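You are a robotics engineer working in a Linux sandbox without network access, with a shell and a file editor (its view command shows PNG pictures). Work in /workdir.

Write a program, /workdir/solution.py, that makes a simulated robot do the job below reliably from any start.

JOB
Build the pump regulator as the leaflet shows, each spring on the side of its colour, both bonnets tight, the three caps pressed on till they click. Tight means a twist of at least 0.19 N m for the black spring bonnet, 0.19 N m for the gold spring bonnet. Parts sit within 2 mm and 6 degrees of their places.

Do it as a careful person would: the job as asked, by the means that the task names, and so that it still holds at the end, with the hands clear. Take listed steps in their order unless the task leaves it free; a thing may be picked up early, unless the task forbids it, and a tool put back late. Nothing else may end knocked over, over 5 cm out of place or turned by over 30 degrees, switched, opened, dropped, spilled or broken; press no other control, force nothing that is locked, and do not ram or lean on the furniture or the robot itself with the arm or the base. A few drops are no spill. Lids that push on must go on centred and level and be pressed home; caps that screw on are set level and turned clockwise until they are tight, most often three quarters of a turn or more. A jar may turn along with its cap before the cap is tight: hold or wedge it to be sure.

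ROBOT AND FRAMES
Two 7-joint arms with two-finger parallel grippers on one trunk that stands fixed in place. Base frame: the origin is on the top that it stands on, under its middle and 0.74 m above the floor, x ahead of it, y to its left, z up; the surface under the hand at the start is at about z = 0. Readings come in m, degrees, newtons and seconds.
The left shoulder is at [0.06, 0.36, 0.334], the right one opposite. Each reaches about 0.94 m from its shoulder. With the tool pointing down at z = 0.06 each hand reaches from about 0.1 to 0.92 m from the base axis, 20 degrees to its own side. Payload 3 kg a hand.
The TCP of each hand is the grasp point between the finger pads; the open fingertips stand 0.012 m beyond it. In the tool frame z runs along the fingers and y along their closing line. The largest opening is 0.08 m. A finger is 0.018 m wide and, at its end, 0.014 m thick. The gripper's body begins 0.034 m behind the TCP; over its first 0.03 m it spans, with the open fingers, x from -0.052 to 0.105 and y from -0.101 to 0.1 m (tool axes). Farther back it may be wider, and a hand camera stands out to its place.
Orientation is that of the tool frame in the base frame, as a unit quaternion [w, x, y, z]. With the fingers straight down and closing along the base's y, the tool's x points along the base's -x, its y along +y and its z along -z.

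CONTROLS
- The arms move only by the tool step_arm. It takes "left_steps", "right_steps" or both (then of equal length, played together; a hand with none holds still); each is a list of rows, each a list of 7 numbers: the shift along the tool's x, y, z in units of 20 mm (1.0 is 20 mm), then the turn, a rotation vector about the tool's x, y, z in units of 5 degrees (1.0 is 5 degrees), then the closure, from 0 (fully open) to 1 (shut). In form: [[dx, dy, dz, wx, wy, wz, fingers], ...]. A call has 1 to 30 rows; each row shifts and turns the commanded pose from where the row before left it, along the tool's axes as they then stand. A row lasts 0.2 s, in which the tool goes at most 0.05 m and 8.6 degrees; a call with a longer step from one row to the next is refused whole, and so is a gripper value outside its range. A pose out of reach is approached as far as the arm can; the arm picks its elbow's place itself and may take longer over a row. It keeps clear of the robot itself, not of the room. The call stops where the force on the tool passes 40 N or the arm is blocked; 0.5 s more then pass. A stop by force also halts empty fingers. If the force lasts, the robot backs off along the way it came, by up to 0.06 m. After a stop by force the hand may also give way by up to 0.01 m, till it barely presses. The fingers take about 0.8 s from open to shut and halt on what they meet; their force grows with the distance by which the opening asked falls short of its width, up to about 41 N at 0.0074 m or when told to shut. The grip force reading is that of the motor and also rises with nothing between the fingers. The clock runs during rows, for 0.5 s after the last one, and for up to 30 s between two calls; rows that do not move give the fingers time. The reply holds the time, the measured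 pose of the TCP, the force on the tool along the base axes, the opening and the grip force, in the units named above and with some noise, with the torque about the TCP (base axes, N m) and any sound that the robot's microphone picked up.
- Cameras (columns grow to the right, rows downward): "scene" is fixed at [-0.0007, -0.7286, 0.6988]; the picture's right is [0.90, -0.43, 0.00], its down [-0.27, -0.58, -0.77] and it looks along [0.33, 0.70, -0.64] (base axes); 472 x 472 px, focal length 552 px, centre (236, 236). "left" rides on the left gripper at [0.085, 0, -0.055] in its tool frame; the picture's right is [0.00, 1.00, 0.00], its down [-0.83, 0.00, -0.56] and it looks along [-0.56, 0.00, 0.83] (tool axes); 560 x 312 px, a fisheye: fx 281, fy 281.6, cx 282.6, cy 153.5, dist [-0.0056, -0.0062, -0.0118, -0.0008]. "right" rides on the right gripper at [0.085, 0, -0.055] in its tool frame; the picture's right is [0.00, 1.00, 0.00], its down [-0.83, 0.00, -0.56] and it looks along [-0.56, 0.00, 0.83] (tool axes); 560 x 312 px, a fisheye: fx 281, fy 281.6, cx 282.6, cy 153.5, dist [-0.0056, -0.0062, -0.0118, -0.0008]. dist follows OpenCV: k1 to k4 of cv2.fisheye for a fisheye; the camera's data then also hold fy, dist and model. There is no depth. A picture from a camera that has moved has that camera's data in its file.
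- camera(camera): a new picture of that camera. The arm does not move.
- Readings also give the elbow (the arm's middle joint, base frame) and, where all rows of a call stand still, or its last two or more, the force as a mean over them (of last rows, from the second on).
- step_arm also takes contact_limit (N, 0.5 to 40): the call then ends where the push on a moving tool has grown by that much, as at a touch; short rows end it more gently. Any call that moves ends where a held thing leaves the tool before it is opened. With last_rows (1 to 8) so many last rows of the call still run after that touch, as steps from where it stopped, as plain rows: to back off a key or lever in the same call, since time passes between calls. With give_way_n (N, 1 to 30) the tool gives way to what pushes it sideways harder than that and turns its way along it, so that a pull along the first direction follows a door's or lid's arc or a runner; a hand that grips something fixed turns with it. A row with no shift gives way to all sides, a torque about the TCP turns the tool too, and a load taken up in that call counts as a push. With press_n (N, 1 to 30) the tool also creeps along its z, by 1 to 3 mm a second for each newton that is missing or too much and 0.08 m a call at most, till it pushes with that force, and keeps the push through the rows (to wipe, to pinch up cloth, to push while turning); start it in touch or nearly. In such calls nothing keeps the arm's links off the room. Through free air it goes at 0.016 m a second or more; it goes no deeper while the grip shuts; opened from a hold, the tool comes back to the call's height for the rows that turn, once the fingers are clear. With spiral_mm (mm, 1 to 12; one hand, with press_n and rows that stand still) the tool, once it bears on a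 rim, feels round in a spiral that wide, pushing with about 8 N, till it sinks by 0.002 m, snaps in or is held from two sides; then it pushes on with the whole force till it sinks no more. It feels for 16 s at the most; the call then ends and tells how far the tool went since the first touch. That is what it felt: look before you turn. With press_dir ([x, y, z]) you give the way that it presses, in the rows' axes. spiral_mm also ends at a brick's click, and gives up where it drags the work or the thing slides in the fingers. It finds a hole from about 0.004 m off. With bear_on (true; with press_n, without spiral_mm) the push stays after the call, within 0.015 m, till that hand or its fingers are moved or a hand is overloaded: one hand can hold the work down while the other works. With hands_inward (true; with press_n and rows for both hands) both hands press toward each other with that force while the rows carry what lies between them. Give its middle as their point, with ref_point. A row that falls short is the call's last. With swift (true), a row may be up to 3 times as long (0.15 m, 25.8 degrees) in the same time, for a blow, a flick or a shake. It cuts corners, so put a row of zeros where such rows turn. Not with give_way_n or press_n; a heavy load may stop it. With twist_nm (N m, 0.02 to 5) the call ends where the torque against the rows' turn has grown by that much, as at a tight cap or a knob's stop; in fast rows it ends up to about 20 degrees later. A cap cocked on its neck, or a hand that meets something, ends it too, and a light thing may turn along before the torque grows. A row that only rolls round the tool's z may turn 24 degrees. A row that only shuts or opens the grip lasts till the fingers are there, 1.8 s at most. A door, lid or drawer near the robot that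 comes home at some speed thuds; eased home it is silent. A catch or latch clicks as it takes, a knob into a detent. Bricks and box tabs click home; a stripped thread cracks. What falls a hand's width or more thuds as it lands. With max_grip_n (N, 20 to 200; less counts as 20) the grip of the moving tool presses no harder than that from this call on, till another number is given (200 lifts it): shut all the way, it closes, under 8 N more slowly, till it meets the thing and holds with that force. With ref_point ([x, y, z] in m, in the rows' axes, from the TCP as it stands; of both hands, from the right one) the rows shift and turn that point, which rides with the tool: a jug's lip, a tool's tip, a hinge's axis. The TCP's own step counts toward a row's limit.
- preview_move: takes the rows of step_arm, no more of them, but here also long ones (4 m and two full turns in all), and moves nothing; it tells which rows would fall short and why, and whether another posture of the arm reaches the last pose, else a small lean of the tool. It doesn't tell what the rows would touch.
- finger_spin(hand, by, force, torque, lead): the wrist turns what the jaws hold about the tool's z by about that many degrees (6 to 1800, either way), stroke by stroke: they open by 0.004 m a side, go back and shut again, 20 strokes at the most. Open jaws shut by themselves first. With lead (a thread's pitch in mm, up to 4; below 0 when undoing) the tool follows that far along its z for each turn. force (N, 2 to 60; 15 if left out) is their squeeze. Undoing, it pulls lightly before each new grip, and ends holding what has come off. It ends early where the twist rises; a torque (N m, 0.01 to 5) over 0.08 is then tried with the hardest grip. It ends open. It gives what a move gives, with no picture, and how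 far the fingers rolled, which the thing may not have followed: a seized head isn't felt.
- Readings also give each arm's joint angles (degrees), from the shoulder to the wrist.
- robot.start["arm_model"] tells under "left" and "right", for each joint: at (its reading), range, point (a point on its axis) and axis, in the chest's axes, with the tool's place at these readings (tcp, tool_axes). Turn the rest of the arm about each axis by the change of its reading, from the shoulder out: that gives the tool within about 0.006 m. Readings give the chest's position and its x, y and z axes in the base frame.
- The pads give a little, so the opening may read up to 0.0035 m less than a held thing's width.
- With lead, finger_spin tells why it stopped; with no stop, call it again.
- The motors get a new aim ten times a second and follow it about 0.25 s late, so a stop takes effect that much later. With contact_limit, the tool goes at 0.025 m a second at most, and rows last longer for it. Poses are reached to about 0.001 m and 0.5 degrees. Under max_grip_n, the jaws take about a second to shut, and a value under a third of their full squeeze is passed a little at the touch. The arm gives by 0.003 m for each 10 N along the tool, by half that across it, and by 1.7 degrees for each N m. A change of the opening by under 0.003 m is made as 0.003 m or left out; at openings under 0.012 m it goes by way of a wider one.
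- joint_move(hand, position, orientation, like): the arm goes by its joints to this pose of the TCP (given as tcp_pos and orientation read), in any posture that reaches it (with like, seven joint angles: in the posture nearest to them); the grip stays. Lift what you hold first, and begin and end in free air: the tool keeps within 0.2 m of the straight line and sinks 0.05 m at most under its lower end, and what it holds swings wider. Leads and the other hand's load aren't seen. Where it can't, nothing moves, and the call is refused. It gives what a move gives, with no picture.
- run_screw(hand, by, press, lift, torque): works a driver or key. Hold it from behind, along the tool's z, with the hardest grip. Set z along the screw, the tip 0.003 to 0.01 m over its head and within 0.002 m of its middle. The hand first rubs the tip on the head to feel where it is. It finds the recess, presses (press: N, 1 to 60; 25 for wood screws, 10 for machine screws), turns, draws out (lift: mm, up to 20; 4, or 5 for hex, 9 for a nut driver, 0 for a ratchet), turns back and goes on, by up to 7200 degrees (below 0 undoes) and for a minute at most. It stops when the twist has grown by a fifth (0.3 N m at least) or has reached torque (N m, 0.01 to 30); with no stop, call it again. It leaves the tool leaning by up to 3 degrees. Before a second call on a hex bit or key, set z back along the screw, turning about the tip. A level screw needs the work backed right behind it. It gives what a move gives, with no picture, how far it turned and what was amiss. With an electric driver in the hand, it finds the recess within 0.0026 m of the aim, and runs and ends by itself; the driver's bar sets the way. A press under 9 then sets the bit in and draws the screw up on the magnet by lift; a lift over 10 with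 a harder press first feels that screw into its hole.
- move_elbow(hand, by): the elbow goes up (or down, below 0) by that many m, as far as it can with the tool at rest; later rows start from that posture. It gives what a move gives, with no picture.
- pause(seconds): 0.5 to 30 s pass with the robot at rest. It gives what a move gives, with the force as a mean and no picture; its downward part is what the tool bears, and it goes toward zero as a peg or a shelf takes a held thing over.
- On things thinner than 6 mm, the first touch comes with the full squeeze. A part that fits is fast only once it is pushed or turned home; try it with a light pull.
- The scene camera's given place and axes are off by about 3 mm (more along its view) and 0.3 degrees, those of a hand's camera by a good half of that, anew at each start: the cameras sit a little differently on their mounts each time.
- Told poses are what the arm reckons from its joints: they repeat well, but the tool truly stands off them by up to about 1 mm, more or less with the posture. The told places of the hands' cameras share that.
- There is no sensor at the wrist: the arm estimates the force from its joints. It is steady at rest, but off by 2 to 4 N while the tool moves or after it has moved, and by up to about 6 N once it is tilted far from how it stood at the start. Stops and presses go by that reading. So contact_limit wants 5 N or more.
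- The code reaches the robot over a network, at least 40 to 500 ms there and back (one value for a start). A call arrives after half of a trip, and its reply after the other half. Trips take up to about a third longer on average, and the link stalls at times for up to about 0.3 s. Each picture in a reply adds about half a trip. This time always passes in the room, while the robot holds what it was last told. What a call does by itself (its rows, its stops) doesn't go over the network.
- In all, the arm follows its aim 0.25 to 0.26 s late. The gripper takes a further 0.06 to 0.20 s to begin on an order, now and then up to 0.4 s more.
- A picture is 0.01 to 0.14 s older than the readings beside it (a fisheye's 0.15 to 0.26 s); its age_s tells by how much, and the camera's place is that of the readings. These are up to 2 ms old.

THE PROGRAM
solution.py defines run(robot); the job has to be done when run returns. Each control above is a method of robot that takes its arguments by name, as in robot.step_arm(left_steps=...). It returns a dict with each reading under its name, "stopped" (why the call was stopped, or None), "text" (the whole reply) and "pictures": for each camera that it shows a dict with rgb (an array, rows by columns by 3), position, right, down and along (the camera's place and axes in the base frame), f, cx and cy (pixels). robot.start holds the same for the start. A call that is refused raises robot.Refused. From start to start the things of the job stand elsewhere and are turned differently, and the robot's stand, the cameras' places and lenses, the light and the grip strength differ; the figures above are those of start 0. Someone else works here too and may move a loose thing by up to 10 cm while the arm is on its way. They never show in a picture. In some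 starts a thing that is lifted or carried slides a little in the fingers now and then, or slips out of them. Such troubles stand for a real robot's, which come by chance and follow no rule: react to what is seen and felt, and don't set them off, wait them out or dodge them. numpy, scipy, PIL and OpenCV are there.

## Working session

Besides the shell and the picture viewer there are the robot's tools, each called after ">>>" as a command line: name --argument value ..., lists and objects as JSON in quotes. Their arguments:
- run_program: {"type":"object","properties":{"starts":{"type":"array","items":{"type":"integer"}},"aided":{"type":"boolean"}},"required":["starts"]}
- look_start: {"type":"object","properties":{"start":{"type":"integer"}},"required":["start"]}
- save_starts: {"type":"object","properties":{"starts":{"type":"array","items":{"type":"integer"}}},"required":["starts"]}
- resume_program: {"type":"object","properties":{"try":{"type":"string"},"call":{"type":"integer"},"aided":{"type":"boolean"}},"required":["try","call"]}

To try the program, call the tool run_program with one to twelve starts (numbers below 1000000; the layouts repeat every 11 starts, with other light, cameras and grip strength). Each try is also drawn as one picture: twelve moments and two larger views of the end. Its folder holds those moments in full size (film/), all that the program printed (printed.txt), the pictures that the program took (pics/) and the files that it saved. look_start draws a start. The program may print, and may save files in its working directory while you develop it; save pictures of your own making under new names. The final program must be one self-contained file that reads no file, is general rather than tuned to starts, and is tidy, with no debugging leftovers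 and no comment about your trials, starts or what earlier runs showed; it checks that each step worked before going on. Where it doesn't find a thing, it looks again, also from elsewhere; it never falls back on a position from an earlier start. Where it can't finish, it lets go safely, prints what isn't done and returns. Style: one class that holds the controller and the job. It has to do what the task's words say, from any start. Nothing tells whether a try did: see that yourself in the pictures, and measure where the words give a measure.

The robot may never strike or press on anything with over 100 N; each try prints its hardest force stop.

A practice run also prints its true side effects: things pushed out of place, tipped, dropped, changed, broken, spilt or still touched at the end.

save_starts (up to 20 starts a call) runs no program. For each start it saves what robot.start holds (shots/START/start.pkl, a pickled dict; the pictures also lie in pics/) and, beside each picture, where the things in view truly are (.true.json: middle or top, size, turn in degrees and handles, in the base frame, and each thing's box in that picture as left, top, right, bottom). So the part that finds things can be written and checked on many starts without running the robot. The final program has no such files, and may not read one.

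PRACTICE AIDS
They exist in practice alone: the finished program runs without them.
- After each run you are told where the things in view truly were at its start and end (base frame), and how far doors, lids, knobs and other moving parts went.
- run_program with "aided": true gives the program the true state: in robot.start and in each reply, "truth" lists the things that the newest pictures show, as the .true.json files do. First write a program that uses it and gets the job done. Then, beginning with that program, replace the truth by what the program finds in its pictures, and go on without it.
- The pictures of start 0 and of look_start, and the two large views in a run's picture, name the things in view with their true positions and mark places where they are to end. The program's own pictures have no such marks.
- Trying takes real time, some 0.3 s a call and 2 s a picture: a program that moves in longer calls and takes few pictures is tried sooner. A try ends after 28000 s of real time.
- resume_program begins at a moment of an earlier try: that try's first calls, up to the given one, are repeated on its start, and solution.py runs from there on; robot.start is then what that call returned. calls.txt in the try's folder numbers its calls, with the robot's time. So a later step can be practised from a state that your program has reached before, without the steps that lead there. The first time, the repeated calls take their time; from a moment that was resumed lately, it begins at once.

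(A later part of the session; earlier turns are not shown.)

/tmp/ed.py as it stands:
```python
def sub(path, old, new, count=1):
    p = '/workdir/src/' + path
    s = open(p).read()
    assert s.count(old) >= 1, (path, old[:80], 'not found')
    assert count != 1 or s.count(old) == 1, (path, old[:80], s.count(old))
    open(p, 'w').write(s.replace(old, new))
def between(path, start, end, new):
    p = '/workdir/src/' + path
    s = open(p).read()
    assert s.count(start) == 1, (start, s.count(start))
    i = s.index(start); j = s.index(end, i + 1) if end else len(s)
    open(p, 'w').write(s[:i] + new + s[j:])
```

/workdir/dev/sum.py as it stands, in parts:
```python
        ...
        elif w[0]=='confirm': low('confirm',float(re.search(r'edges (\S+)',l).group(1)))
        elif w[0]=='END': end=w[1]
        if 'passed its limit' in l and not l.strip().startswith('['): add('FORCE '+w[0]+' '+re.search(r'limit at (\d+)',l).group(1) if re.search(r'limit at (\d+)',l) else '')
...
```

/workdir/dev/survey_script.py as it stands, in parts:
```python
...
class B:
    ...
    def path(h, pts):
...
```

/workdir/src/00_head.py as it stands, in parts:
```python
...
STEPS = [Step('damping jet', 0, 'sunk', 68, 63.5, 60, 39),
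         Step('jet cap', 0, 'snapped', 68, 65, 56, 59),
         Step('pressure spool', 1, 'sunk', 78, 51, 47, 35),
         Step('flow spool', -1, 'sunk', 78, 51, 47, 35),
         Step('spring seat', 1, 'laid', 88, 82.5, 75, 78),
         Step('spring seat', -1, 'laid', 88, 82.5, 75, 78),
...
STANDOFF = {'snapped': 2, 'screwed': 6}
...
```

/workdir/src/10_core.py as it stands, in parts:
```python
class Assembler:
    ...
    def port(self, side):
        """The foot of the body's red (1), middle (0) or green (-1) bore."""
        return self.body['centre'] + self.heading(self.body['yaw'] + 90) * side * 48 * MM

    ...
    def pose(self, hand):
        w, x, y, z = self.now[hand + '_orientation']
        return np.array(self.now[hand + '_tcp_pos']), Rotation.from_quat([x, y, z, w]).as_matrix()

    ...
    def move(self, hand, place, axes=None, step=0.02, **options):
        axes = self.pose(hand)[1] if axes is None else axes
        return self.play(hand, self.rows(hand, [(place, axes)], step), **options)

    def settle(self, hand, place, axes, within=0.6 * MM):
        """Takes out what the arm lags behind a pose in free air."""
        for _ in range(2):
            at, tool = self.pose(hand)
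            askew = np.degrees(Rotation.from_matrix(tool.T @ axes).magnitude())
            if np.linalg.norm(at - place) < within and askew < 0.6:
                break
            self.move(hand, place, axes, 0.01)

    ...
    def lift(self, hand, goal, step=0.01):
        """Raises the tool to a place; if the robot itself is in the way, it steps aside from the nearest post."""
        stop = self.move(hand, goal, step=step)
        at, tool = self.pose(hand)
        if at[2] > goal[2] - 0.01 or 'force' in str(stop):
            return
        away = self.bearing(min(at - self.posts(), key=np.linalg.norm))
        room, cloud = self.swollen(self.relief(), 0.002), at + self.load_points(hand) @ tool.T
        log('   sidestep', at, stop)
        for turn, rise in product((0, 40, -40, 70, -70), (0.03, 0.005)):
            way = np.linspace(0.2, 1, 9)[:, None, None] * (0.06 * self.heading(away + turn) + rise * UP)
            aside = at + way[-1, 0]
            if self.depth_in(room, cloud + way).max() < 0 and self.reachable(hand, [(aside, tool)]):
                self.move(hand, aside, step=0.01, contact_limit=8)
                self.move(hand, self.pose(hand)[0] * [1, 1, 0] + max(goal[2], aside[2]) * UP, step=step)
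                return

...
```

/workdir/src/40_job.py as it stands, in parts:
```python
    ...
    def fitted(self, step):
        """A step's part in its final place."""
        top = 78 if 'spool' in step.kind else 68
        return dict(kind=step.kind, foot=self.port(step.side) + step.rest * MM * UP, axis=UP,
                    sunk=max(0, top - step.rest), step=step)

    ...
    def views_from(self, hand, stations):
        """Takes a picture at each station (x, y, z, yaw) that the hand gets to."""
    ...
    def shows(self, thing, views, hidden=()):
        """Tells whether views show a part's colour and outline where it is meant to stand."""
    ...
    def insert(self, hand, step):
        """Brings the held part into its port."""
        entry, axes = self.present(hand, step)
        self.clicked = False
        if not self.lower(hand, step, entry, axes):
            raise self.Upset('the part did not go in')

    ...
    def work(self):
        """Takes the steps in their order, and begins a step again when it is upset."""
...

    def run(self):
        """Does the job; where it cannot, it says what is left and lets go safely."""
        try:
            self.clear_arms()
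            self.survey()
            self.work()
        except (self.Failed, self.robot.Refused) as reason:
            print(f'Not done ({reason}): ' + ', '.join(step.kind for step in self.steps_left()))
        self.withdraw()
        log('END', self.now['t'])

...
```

>>> run_program --starts '[53,54,55,57,58,60]' --aided true

```text
start 53: the program ran to its end; ended at 1181 s after 563 calls; force stops 0; side effects: none; picture: runs/033_start53/film.png
truly, at the start (base frame, m): pressure spool middle [0.173, -0.227, 0.033], turned -76.0 degrees; spring seat middle [0.114, 0.199, 0.008], turned -68.0 degrees; red regulator spring middle [0.159, -0.062, 0.018], turned -148.0 degrees; spring guide middle [0.13, -0.151, 0.011], turned 72.0 degrees; flow spool middle [0.379, 0.071, 0.027], turned 73.0 degrees; spring seat middle [0.277, -0.261, 0.008], turned 24.0 degrees; green regulator spring middle [0.252, 0.025, 0.018], turned 27.0 degrees; spring guide middle [0.309, 0.058, 0.011], turned -119.0 degrees; damping jet middle [0.379, -0.05, 0.009], turned -115.0 degrees; black spring bonnet middle [0.452, -0.343, 0.017], turned 59.0 degrees; red tamper cap middle [0.161, 0.177, 0.009], turned 148.0 degrees; gold spring bonnet middle [0.424, 0.233, 0.019], turned 97.0 degrees; green tamper cap middle [0.113, -0.081, 0.009], turned 158.0 degrees; jet cap middle [0.421, 0.029, 0.012], turned -164.0 degrees; regulator leaflet middle [0.574, -0.039, 0.133], turned -88.0 degrees
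truly, at the end (base frame, m): black spring bonnet middle [0.32, -0.022, 0.109], turned -48.0 degrees; red tamper cap middle [0.32, -0.022, 0.148], turned 10.0 degrees; gold spring bonnet middle [0.32, -0.118, 0.109], turned 142.0 degrees; green tamper cap middle [0.32, -0.118, 0.148], turned -11.0 degrees; jet cap middle [0.32, -0.07, 0.071], turned -152.0 degrees; valve coil middle [0.364, -0.96, 0.022], turned -90.0 degrees

start 54: the program ran to its end; ended at 1171 s after 594 calls; force stops 0; side effects: none; picture: runs/033_start54/film.png
truly, at the start (base frame, m): pressure spool middle [0.249, 0.015, 0.033], turned -104.0 degrees; spring seat middle [0.121, 0.085, 0.008], turned -143.0 degrees; red regulator spring middle [0.335, -0.071, 0.018], turned -73.0 degrees; spring guide middle [0.192, 0.12, 0.011], turned -51.0 degrees; flow spool middle [0.296, 0.329, 0.027], turned 151.0 degrees; spring seat middle [0.345, -0.357, 0.008], turned 9.0 degrees; green regulator spring middle [0.279, 0.476, 0.018], turned -141.0 degrees; spring guide middle [0.38, 0.091, 0.011], turned 5.0 degrees; black spring bonnet middle [0.39, -0.034, 0.017], turned -83.0 degrees; red tamper cap middle [0.11, 0.207, 0.009], turned -79.0 degrees; gold spring bonnet middle [0.358, 0.425, 0.019], turned 152.0 degrees; green tamper cap middle [0.375, -0.163, 0.009], turned 2.0 degrees; jet cap middle [0.394, 0.222, 0.012], turned -16.0 degrees; regulator leaflet middle [0.577, 0.132, 0.133], turned -91.0 degrees; right spool carrier middle [0.23, 0.32, 0.009], turned -90.0 degrees
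truly, at the end (base frame, m): black spring bonnet middle [0.32, 0.128, 0.109], turned -37.0 degrees; red tamper cap middle [0.32, 0.128, 0.148], turned -180.0 degrees; gold spring bonnet middle [0.32, 0.032, 0.109], turned 5.0 degrees; green tamper cap middle [0.32, 0.032, 0.148], turned 2.0 degrees; jet cap middle [0.32, 0.08, 0.071], turned -15.0 degrees; valve coil middle [0.364, -0.81, 0.022], turned -90.0 degrees; valve coil middle [0.364, -0.885, 0.022], turned -90.0 degrees; valve coil middle [0.364, -0.96, 0.022], turned -90.0 degrees

start 55: the program ran to its end; ended at 1368 s after 707 calls; force stops 2, the hardest at 40 N; side effects: none; picture: runs/033_start55/film.png
truly, at the start (base frame, m): pressure spool middle [0.358, -0.251, 0.033], turned -116.0 degrees; red regulator spring middle [0.407, -0.116, 0.018], turned -119.0 degrees; spring guide middle [0.38, -0.009, 0.011], turned 116.0 degrees; flow spool middle [0.124, 0.191, 0.027], turned -9.0 degrees; spring seat middle [0.384, -0.433, 0.008], turned -42.0 degrees; green regulator spring middle [0.345, 0.261, 0.018], turned -58.0 degrees; spring guide middle [0.511, 0.268, 0.011], turned -91.0 degrees; damping jet middle [0.087, -0.01, 0.009], turned 144.0 degrees; black spring bonnet middle [0.281, -0.265, 0.018], turned -162.0 degrees; red tamper cap middle [0.283, 0.082, 0.009], turned 28.0 degrees; gold spring bonnet middle [0.208, 0.021, 0.019], turned 168.0 degrees; green tamper cap middle [0.257, -0.073, 0.009], turned -119.0 degrees; jet cap middle [0.304, 0.132, 0.012], turned 30.0 degrees; regulator leaflet middle [0.578, -0.131, 0.133], turned -92.0 degrees; left spool carrier middle [0.336, -0.295, 0.009], turned -116.0 degrees
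truly, at the end (base frame, m): black spring bonnet middle [0.32, -0.022, 0.109], turned -106.0 degrees; red tamper cap middle [0.32, -0.022, 0.148], turned 68.0 degrees; gold spring bonnet middle [0.32, -0.118, 0.109], turned -34.0 degrees; green tamper cap middle [0.32, -0.118, 0.148], turned 58.0 degrees; jet cap middle [0.32, -0.07, 0.071], turned 11.0 degrees; valve coil middle [0.364, -0.96, 0.022], turned -90.0 degrees

start 57: the program ran to its end; ended at 1242 s after 652 calls; force stops 0; side effects: none; picture: runs/033_start57/film.png
truly, at the start (base frame, m): pressure spool middle [0.23, -0.06, 0.033], turned -90.0 degrees; red regulator spring middle [0.285, -0.187, 0.018], turned -39.0 degrees; spring guide middle [0.424, -0.199, 0.011], turned 77.0 degrees; spring seat middle [0.205, 0.194, 0.008], turned -112.0 degrees; green regulator spring middle [0.198, 0.535, 0.018], turned 116.0 degrees; spring guide middle [0.382, 0.195, 0.011], turned 126.0 degrees; damping jet middle [0.263, 0.042, 0.009], turned 145.0 degrees; black spring bonnet middle [0.328, -0.052, 0.017], turned -137.0 degrees; gold spring bonnet middle [0.411, 0.423, 0.019], turned -17.0 degrees; green tamper cap middle [0.256, 0.193, 0.009], turned 107.0 degrees; jet cap middle [0.133, 0.244, 0.012], turned -94.0 degrees; regulator leaflet middle [0.564, 0.136, 0.133], turned -92.0 degrees; right spool carrier middle [0.23, 0.37, 0.009], turned -90.0 degrees; left spool carrier middle [0.23, -0.11, 0.009], turned -90.0 degrees
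truly, at the end (base frame, m): spring seat middle [0.32, 0.082, 0.086], turned -110.0 degrees; green regulator spring middle [0.319, 0.082, 0.105], turned -78.0 degrees; spring guide middle [0.319, 0.082, 0.122], turned -63.0 degrees; black spring bonnet middle [0.32, 0.178, 0.109], turned 56.0 degrees; gold spring bonnet middle [0.32, 0.082, 0.109], turned -129.0 degrees; green tamper cap middle [0.32, 0.082, 0.148], turned -155.0 degrees; jet cap middle [0.32, 0.13, 0.071], turned 145.0 degrees; valve coil middle [0.363, -0.835, 0.022], turned -90.0 degrees; valve coil middle [0.363, -0.76, 0.022], turned -90.0 degrees; valve coil middle [0.363, -0.91, 0.022], turned -90.0 degrees

start 58: the program ran to its end; ended at 1266 s after 599 calls; force stops 0; side effects: none; picture: runs/033_start58/film.png
truly, at the start (base frame, m): pressure spool middle [0.259, -0.068, 0.033], turned -85.0 degrees; spring seat middle [0.228, 0.122, 0.008], turned -83.0 degrees; red regulator spring middle [0.41, -0.045, 0.018], turned 111.0 degrees; spring guide middle [0.323, -0.289, 0.011], turned 54.0 degrees; flow spool middle [0.296, 0.258, 0.027], turned 115.0 degrees; spring seat middle [0.202, -0.202, 0.008], turned -116.0 degrees; green regulator spring middle [0.176, 0.069, 0.018], turned -104.0 degrees; spring guide middle [0.478, 0.278, 0.011], turned 43.0 degrees; damping jet middle [0.155, 0.019, 0.009], turned -60.0 degrees; black spring bonnet middle [0.401, -0.235, 0.017], turned -135.0 degrees; red tamper cap middle [0.368, 0.312, 0.009], turned 65.0 degrees; gold spring bonnet middle [0.094, 0.179, 0.019], turned -101.0 degrees; green tamper cap middle [0.195, -0.09, 0.009], turned 111.0 degrees; regulator leaflet middle [0.56, 0.029, 0.133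], turned -91.0 degrees; left spool carrier middle [0.263, -0.118, 0.009], turned -85.0 degrees
truly, at the end (base frame, m): black spring bonnet middle [0.32, 0.178, 0.109], turned -148.0 degrees; red tamper cap middle [0.32, 0.178, 0.148], turned 46.0 degrees; gold spring bonnet middle [0.32, 0.082, 0.109], turned 159.0 degrees; green tamper cap middle [0.32, 0.082, 0.148], turned 111.0 degrees; jet cap middle [0.32, 0.13, 0.071], turned 141.0 degrees; valve coil middle [0.364, -0.835, 0.022], turned -90.0 degrees; valve coil middle [0.364, -0.76, 0.022], turned -90.0 degrees; valve coil middle [0.364, -0.91, 0.022], turned -90.0 degrees

start 60: the program ran to its end; ended at 1485 s after 761 calls; force stops 0; side effects: none; picture: runs/033_start60/film.png
truly, at the start (base frame, m): pressure spool middle [0.098, -0.094, 0.033], turned -92.0 degrees; spring seat middle [0.212, 0.038, 0.008], turned 122.0 degrees; red regulator spring middle [0.208, 0.094, 0.018], turned -122.0 degrees; spring guide middle [0.246, -0.24, 0.011], turned -9.0 degrees; flow spool middle [0.434, 0.412, 0.027], turned -11.0 degrees; spring seat middle [0.02, -0.116, 0.008], turned -58.0 degrees; green regulator spring middle [0.052, 0.199, 0.018], turned 143.0 degrees; spring guide middle [0.129, 0.032, 0.011], turned 46.0 degrees; damping jet middle [0.068, 0.116, 0.009], turned 5.0 degrees; black spring bonnet middle [0.446, -0.382, 0.017], turned 49.0 degrees; red tamper cap middle [0.377, 0.358, 0.009], turned -30.0 degrees; gold spring bonnet middle [0.363, 0.21, 0.019], turned -112.0 degrees; green tamper cap middle [0.319, -0.093, 0.009], turned -54.0 degrees; jet cap middle [0.389, 0.004, 0.012], turned -16.0 degrees; regulator leaflet middle [0.568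, 0.018, 0.133], turned -89.0 degrees
truly, at the end (base frame, m): black spring bonnet middle [0.32, 0.078, 0.109], turned 41.0 degrees; red tamper cap middle [0.32, 0.078, 0.148], turned -180.0 degrees; gold spring bonnet middle [0.32, -0.018, 0.109], turned -130.0 degrees; green tamper cap middle [0.32, -0.018, 0.148], turned -154.0 degrees; jet cap middle [0.32, 0.03, 0.071], turned -6.0 degrees; valve coil middle [0.363, -0.86, 0.022], turned -90.0 degrees; valve coil middle [0.363, -0.935, 0.022], turned -90.0 degrees
```

```bash
cd /workdir; python3 dev/sum.py 033; grep -h sides runs/033_*/log.txt | tr -d '\n' | sed 's/ *sides//g'; echo; cat runs/033_*/printed.txt; grep -h "sidestep\|bore" runs/033_*/log.txt | tr -d '\n'
```

```text
## 033_start53 L9 end 1181.4 cal [0.75, 0.76] press ['23', '23', '23'] spin [1396, 1395] pecks {}
   low {'sits guide': 0.39}
## 033_start54 L10 end 1171.3 cal [0.76, 0.75] press ['23', '16', '16'] spin [1401, 1400] pecks {}
   low {'sits spool': 0.49, 'sits guide': 0.4, 'sits bonnet': 0.45}
    black spring bonnet 1 : set-0.2, set-0.2
## 033_start55 L0 end 1367.8 cal [0.75, 0.78] press ['16', '23', '23'] spin [1398, 1409] pecks {}
   low {'sits guide': 0.38, 'sits bonnet': 0.49}
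    pressure spool 1 : FORCE spiral 40
    flow spool -1 : FORCE spiral 40
    spring seat -1 : slid -1.8
    spring guide 1 : LOST, has slipped out, LR, set-1.1, is not as it seemed, LR, set0.3
    gold spring bonnet -1 : set-0.3, set0.6
## 033_start57 L2 end 1241.8 cal [0.73, 0.74] press ['16', '23', '23'] spin [1395, 1442] pecks {}
   low {'sits guide': 0.37, 'shows guide': 0.48, 'sits bonnet': 0.49}
    gold spring bonnet -1 : set0.9, lies a little otherwise
## 033_start58 L3 end 1266.2 cal [0.75, 0.7] press ['23', '23'] spin [1395, 1442] pecks {}
   low {'confirm': 0.49, 'sits guide': 0.48}
    gold spring bonnet -1 : set0.2, lies a little otherwise, set0.0
## 033_start60 L5 end 1484.8 cal [0.76, 0.77] press ['23', '23', '16'] spin [1397, 1396] pecks {}
   low {'sits guide': 0.4}
    pressure spool 1 : LOST, has slipped out, LR, set1.9, LOST, has slipped out, LR, lies a little otherwise, set-0.0, set-3.1
 [0.74, 0.63] [0.74, 0.63] [0.74, 0.63] [0.75, 0.63] [0.69, 0.61] [0.76, 0.65] [0.76, 0.65] [0.76, 0.65]   spiral sunk 10.7 [ 0.3193 -0.1182  0.1569] F [1.6 0.1 1.1] T [-0.14, 0.16, 0.12] w 0.0237 32.4 stopped in row 2 (left hand): it sank and bears again, or is held from two; the commanded pose is now the measured one t 1164.0    ['the left tool went since the first touch: [-0.0009, 0.0, 0.0001]', 'stopped in row 2 (left hand): it sank and bears again, or is held from two; the commanded pose is now the measured one'] [0.74, 0.63] [0.75, 0.64] [0.75, 0.64] [0.76, 0.64] [0.74, 0.62] [0.75, 0.63] [0.75, 0.63] [0.75, 0.63]   spiral sunk 34.8 [0.3193 0.1285 0.0896] F [-0.1  1.2  0.8] T [-0.14, -0.02, -0.02] w 0.0107 35.7 stopped in row 2 (right hand): it sank and bears again, or is held from two; the commanded pose is now the measured one t 293.5    ['the right tool went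 since the first touch: [-0.0003, -0.0004, -0.0318]', 'stopped in row 2 (right hand): it sank and bears again, or is held from two; the commanded pose is now the measured one']   spiral sunk 34.1 [0.3213 0.0323 0.0896] F [0.2 1.2 0.2] T [0.01, 0.08, -0.09] w 0.0141 36.5 stopped in row 2 (right hand): it sank and bears again, or is held from two; the commanded pose is now the measured one t 341.2    ['the right tool went since the first touch: [0.0001, -0.0006, 0.0]', 'stopped in row 2 (right hand): it sank and bears again, or is held from two; the commanded pose is now the measured one']   spiral sunk 10.9 [0.3195 0.032  0.1581] F [1.1 0.  2.9] T [0.27, 0.06, 0.14] w 0.0237 36.2 stopped in row 2 (left hand): it sank and bears again, or is held from two; the commanded pose is now the measured one t 1159.5    ['the left tool went since the first touch: [-0.0003, -0.0006, 0.0001]', 'stopped in row 2 (left hand): it sank and bears again, or is held from two; the commanded pose is now the measured one'] [0.75, 0.65] [0.75, 0.64] [0.75, 0.64] [0.75, 0.65] [0.72, 0.63] [0.78, 0.66] [0.78, 0.66] [0.78, 0.66]   spiral sunk 10.2 [ 0.3202 -0.0697  0.0793] F [-2.  -0.7  1.6] T [0.14, -0.25, 0.0] w 0.0119 23.8 stopped in row 2 (left hand): it sank and bears again, or is held from two; the commanded pose is now the measured one t 235.1    ['the left tool went since the first touch: [-0.0002, 0.0008, -0.0077]', 'stopped in row 2 (left hand): it sank and bears again, or is held from two; the commanded pose is now the measured one']   spiral sunk 10.3 [ 0.3204 -0.1183  0.1602] F [-1.7  0.6  1.1] T [-0.07, -0.17, -0.07] w 0.0235 24.1 stopped in row 2 (left hand): it sank and bears again, or is held from two; the commanded pose is now the measured one t 1351.4    ['the left tool went since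 the first touch: [-0.0003, 0.0004, -0.0085]', 'stops so far: 2, the hardest at 40 N', 'stopped in row 2 (left hand): it sank and bears again, or is held from two; the commanded pose is now the measured one'] [0.71, 0.63] [0.74, 0.64] [0.73, 0.64] [0.73, 0.64] [0.72, 0.6] [0.74, 0.62] [0.74, 0.61] [0.74, 0.61]   spiral sunk 34.5 [0.3205 0.0817 0.0893] F [-1.1 -1.2  0.7] T [0.15, -0.08, -0.07] w 0.014 22.8 stopped in row 2 (right hand): it sank and bears again, or is held from two; the commanded pose is now the measured one t 375.4    ['the right tool went since the first touch: [-0.0003, -0.0007, 0.0]', 'stopped in row 2 (right hand): it sank and bears again, or is held from two; the commanded pose is now the measured one'] [0.72, 0.62] [0.75, 0.64] [0.75, 0.64] [0.75, 0.64] [0.66, 0.58] [0.69, 0.59] [0.69, 0.59] [0.7, 0.6]   spiral sunk 9.4 [0.3224 0.1301 0.0795] F [ 0.5 -0.6  0.7] T [0.0, -0.15, -0.11] w 0.012 43.9 stopped in row 2 (right hand): it sank and bears again, or is held from two; the commanded pose is now the measured one t 227.4    ['the right tool went since the first touch: [0.0006, 0.0002, -0.0076]', 'stopped in row 2 (right hand): it sank and bears again, or is held from two; the commanded pose is now the measured one']   spiral sunk 8.9 [0.3204 0.1301 0.0839] F [ 2.7 -0.4 -0.5] T [0.05, 0.0, -0.16] w 0.0168 43.9 stopped in row 2 (left hand): it sank and bears again, or is held from two; the commanded pose is now the measured one t 317.6    ['the left tool went since the first touch: [0.0003, 0.0007, -0.0063]', 'heard: snap', 'stopped in row 2 (left hand): it sank and bears again, or is held from two; the commanded pose is now the measured one']tep [0.3202 0.1773 0.1801] None   spiral sunk 10.7 [0.3204 0.0816 0.1578] F [-0.5  0.7  1.8] T [0.01, -0.15, -0.16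] w 0.0235 44.3 stopped in row 2 (left hand): it sank and bears again, or is held from two; the commanded pose is now the measured one t 1251.5    ['the left tool went since the first touch: [0.0002, 0.0003, -0.0088]', 'stopped in row 2 (left hand): it sank and bears again, or is held from two; the commanded pose is now the measured one'] [0.77, 0.65] [0.76, 0.65] [0.76, 0.65] [0.76, 0.65] [0.74, 0.65] [0.77, 0.67] [0.77, 0.67] [0.77, 0.67]   spiral sunk 10.8 [0.3203 0.0296 0.0791] F [-0.1  0.2  4.1] T [0.16, -0.05, 0.05] w 0.0119 34.0 stopped in row 2 (right hand): it sank and bears again, or is held from two; the commanded pose is now the measured one t 231.8    ['the right tool went since the first touch: [0.0001, 0.0001, -0.0081]', 'stopped in row 2 (right hand): it sank and bears again, or is held from two; the commanded pose is now the measured one']   spiral sunk 10.3 [0.32   0.0777 0.1581] F [-0.3  1.6  2.3] T [-0.13, -0.07, 0.08] w 0.0201 33.9 stopped in row 2 (right hand): it sank and bears again, or is held from two; the commanded pose is now the measured one t 1372.7    ['the right tool went since the first touch: [0.0002, -0.0005, -0.0088]', 'stopped in row 2 (right hand): it sank and bears again, or is held from two; the commanded pose is now the measured one']   spiral sunk 10.4 [ 0.3186 -0.0183  0.1573] F [ 0.3 -2.   0.5] T [0.1, -0.1, -0.15] w 0.0234 34.6 stopped in row 2 (left hand): it sank and bears again, or is held from two; the commanded pose is now the measured one t 1471.7    ['the left tool went since the first touch: [-0.0007, 0.0, 0.0002]', 'stopped in row 2 (left hand): it sank and bears again, or is held from two; the commanded pose is now the measured one']
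   bore [0.74]   bore [0.69]   bore [0.65]   bore [0.66]   bore [0.75]   bore [0.66]   bore [0.73]   bore [0.7]   bore [0.77]   bore [0.68]   sidestep [0.3202 0.1773 0.1801] None   bore [0.77]   bore [0.69]
```

```bash
cd /workdir && grep -n -B12 -A4 "sidestep" runs/033_start58/log.txt | cut -c1-200; grep -h -A2 "peck" runs/033_start55/log.txt | sed -n 7,16p | cut -c1-330
```

```text
537-   arrived 0.0 [0.4 0.6 0.7]
538-   shut [0.3683 0.3116 0.0177] F [ 0.3  1.5 -0.7] T [-0.28, 0.01, -0.22] w 0.02 43.9 None t 1178.8
539-  try 4.7 right [0.3206 0.1774 0.1717] [0. 0. 0.] 0.032 (np.float64(0.016), np.float64(0.0), 51, 43)
540-chosen after 0
541-travel right [0.3206 0.1774 0.1967] [-0.  0.  0.] top 0.197 miss 0.0004 None [47.7, 18.7, 17.3, 115.8, -7.8, 46.6, 69.4]
542-  [pic 81 present t=1184.8]
543-   sits red tamper cap 0.88 [ 0.  -0.3  0.8] w 0.02 0.02
544-         truth red tamper cap upright [0.3203 0.1775 0.1876] err [-0.7 -0.5 -0.4] tilt 0 age 0
545-   peck (0, 0) sunk 10.7 of 6.5 [0.3206 0.1777 0.158 ] F [-0.4 -0.2 -0.3] T [0.0, -0.04, -0.15] w 0.02 44.5 stopped in row 10 (right hand): the force on the tool changed by as much as was asked; t
546-   press 16 [0.3205 0.1784 0.1575] F [-2.2 -4.3 15.8] T [-0.13, 0.01, -0.15] w 0.02 44.2 None t 1193.4
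547-   heard snap
548-   press 23 [0.3204 0.178  0.1567] F [-3.5 -7.4 21.7] T [-0.13, 0.02, -0.17] w 0.02 44.5 None t 1195.7
549:   sidestep [0.3202 0.1773 0.1801] None
550-===== green tamper cap -1 1203.1
551-travel right [ 0.44 -0.44  0.36] [-0.  0.  0.] top 0.36 miss 0.003 None [7.5, -30.4, -17.3, 143.3, -9.2, 66.2, -4.0]
552-swing right [-78.4, -13.7, -0.7, 126.6, -0.2, 67.2, -34.1] None 1212.7
553-swing left [-11.7, -29.6, -0.3, 143.9, 0.0, 65.6, -11.8] None 1215.5
   press 16 [ 0.3195 -0.0702  0.0872] F [-1.3 -4.  15.7] T [0.12, 0.23, 0.15] w 0.0167 24.2 None t 284.1
--
   peck (0, 0) sunk 3.0 of 27.0 [ 0.3204 -0.0225  0.1215] F [-1.5  0.5 -1. ] T [-0.15, -0.16, -0.1] w 0.0109 24.0 stopped in row 6 (left hand): the force on the tool changed by as much as was asked; the commanded pose now lies on the row's line, as far along as the tool got t 326.2
   spiral sunk 35.0 [ 0.3186 -0.0216  0.0895] F [-1.2 -0.5 -1.3] T [0.02, -0.18, -0.07] w 0.0109 23.9 stopped in row 2 (left hand): the force on the tool passed its limit at 40 N (the readings are from after the stop); the commanded pose is now the measured one t 339.5
    ['the left tool went since the first touch: [-0.0012, 0.0006, 0.0001]', 'stops so far: 1, the hardest at 40 N', 'stopped in row 2 (left hand): the force on the tool passed its limit at 40 N (the readings are from after the stop); the commanded pose is now the measured one']
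--
   peck (0, 0) sunk 3.1 of 27.0 [ 0.3196 -0.1186  0.1208] F [ 0.4 -0.1 -1.3] T [0.05, 0.12, 0.0] w 0.0139 23.8 stopped in row 6 (right hand): the force on the tool changed by as much as was asked; the commanded pose now lies on the row's line, as far along as the tool got t 387.3
   spiral sunk 34.7 [ 0.3195 -0.1186  0.0892] F [-0.1 -0.5  2.7] T [-0.05, 0.19, -0.07] w 0.0139 24.0 stopped in row 2 (right hand): the force on the tool passed its limit at 40 N (the readings are from after the stop); the commanded pose is now the measured one t 398.9
    ['the right tool went since the first touch: [-0.0001, -0.0001, 0.0001]', 'stops so far: 2, the hardest at 40 N', 'stopped in row 2 (right hand): the force on the tool passed its limit at 40 N (the readings are from after the stop); the commanded pose is now the measured one']
--
```

View /workdir/runs/033_start57/film.png

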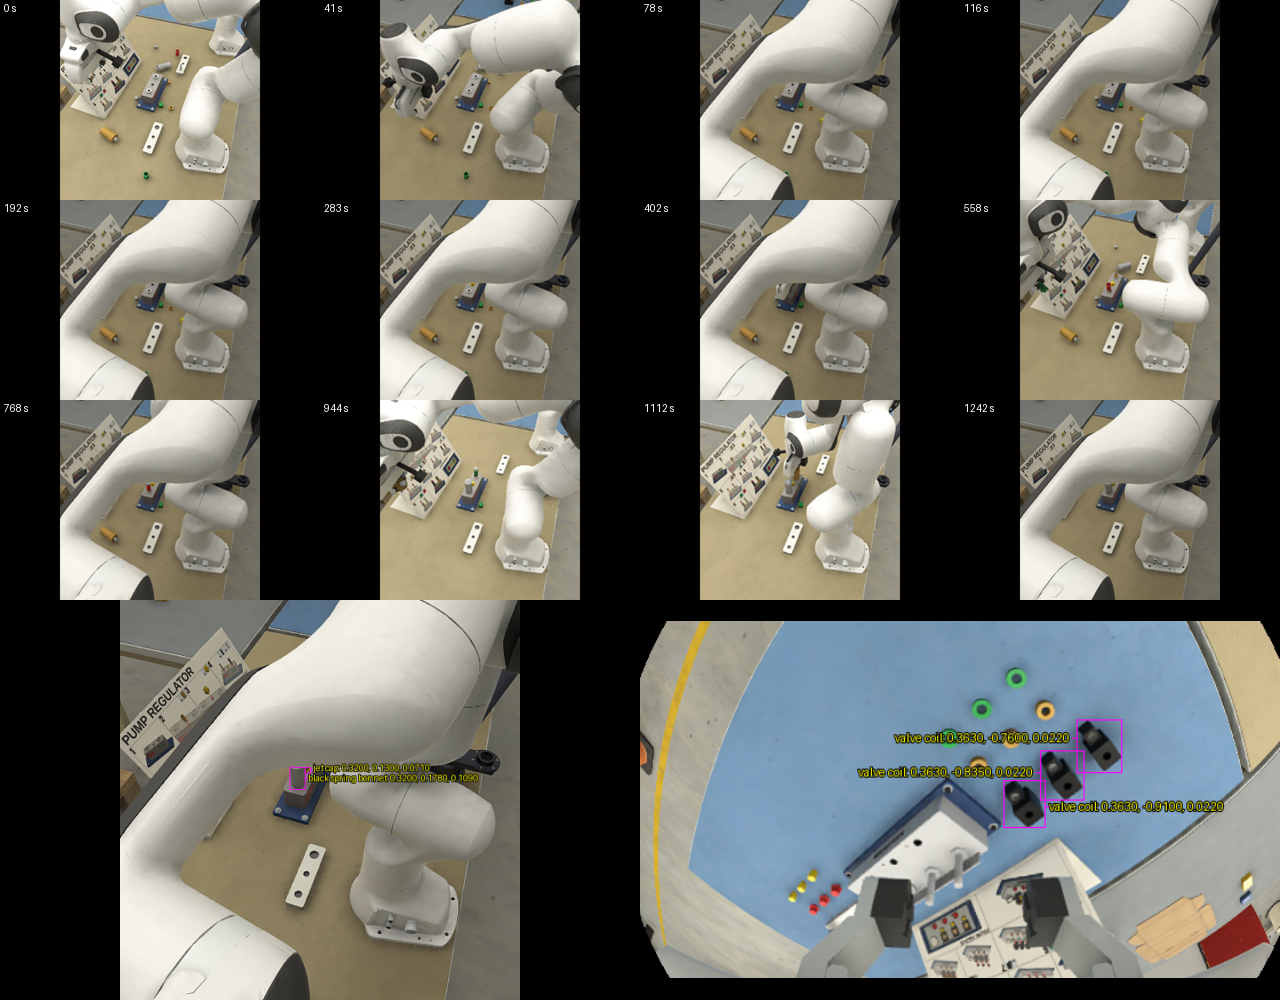

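```bash
cd /workdir && cat > /tmp/e3.py <<'EOF'
import sys; sys.path.insert(0,'/tmp')
from ed import *
sub('10_core.py', '''        stop = self.move(hand, goal, step=step)
        at, tool = self.pose(hand)
        if at[2] > goal[2] - 0.01 or 'force' in str(stop):
            return
''', '''        for _ in range(2):
            stop = self.move(hand, goal, step=step)
            at, tool = self.pose(hand)
            if at[2] > goal[2] - 0.01 or 'force' in str(stop):
                return
''')
sub('40_job.py', '''    def run(self):
        """Does the job''', '''    def inspect(self):
        """Looks at the finished regulator, and names the caps and bonnets that do not show in their places."""
        views = self.views_from(self.active, [(*self.port(0)[:2], 0.2, 0)])
        for step in STEPS:
            if views and step.fitting in STANDOFF and not self.shows(self.fitted(step), views):
                print(f'The {step.kind} was fitted, but does not show in its place.')

    def run(self):
        """Does the job''')
sub('40_job.py', "            self.work()\n", "            self.work()\n            self.inspect()\n")
EOF
python3 /tmp/e3.py && ./build.sh && sed -i "s/        elif w\[0\]=='END'/        elif w[0]=='sidestep': add('SIDESTEP')\n        elif w[0]=='END'/" dev/sum.py && cat >> dev/sum.py <<'EOF'
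    pr=open(d+'/printed.txt').read().strip()
    if pr: print('    PRINTED:',pr[-400:])
EOF
```

```text
(no output)
```

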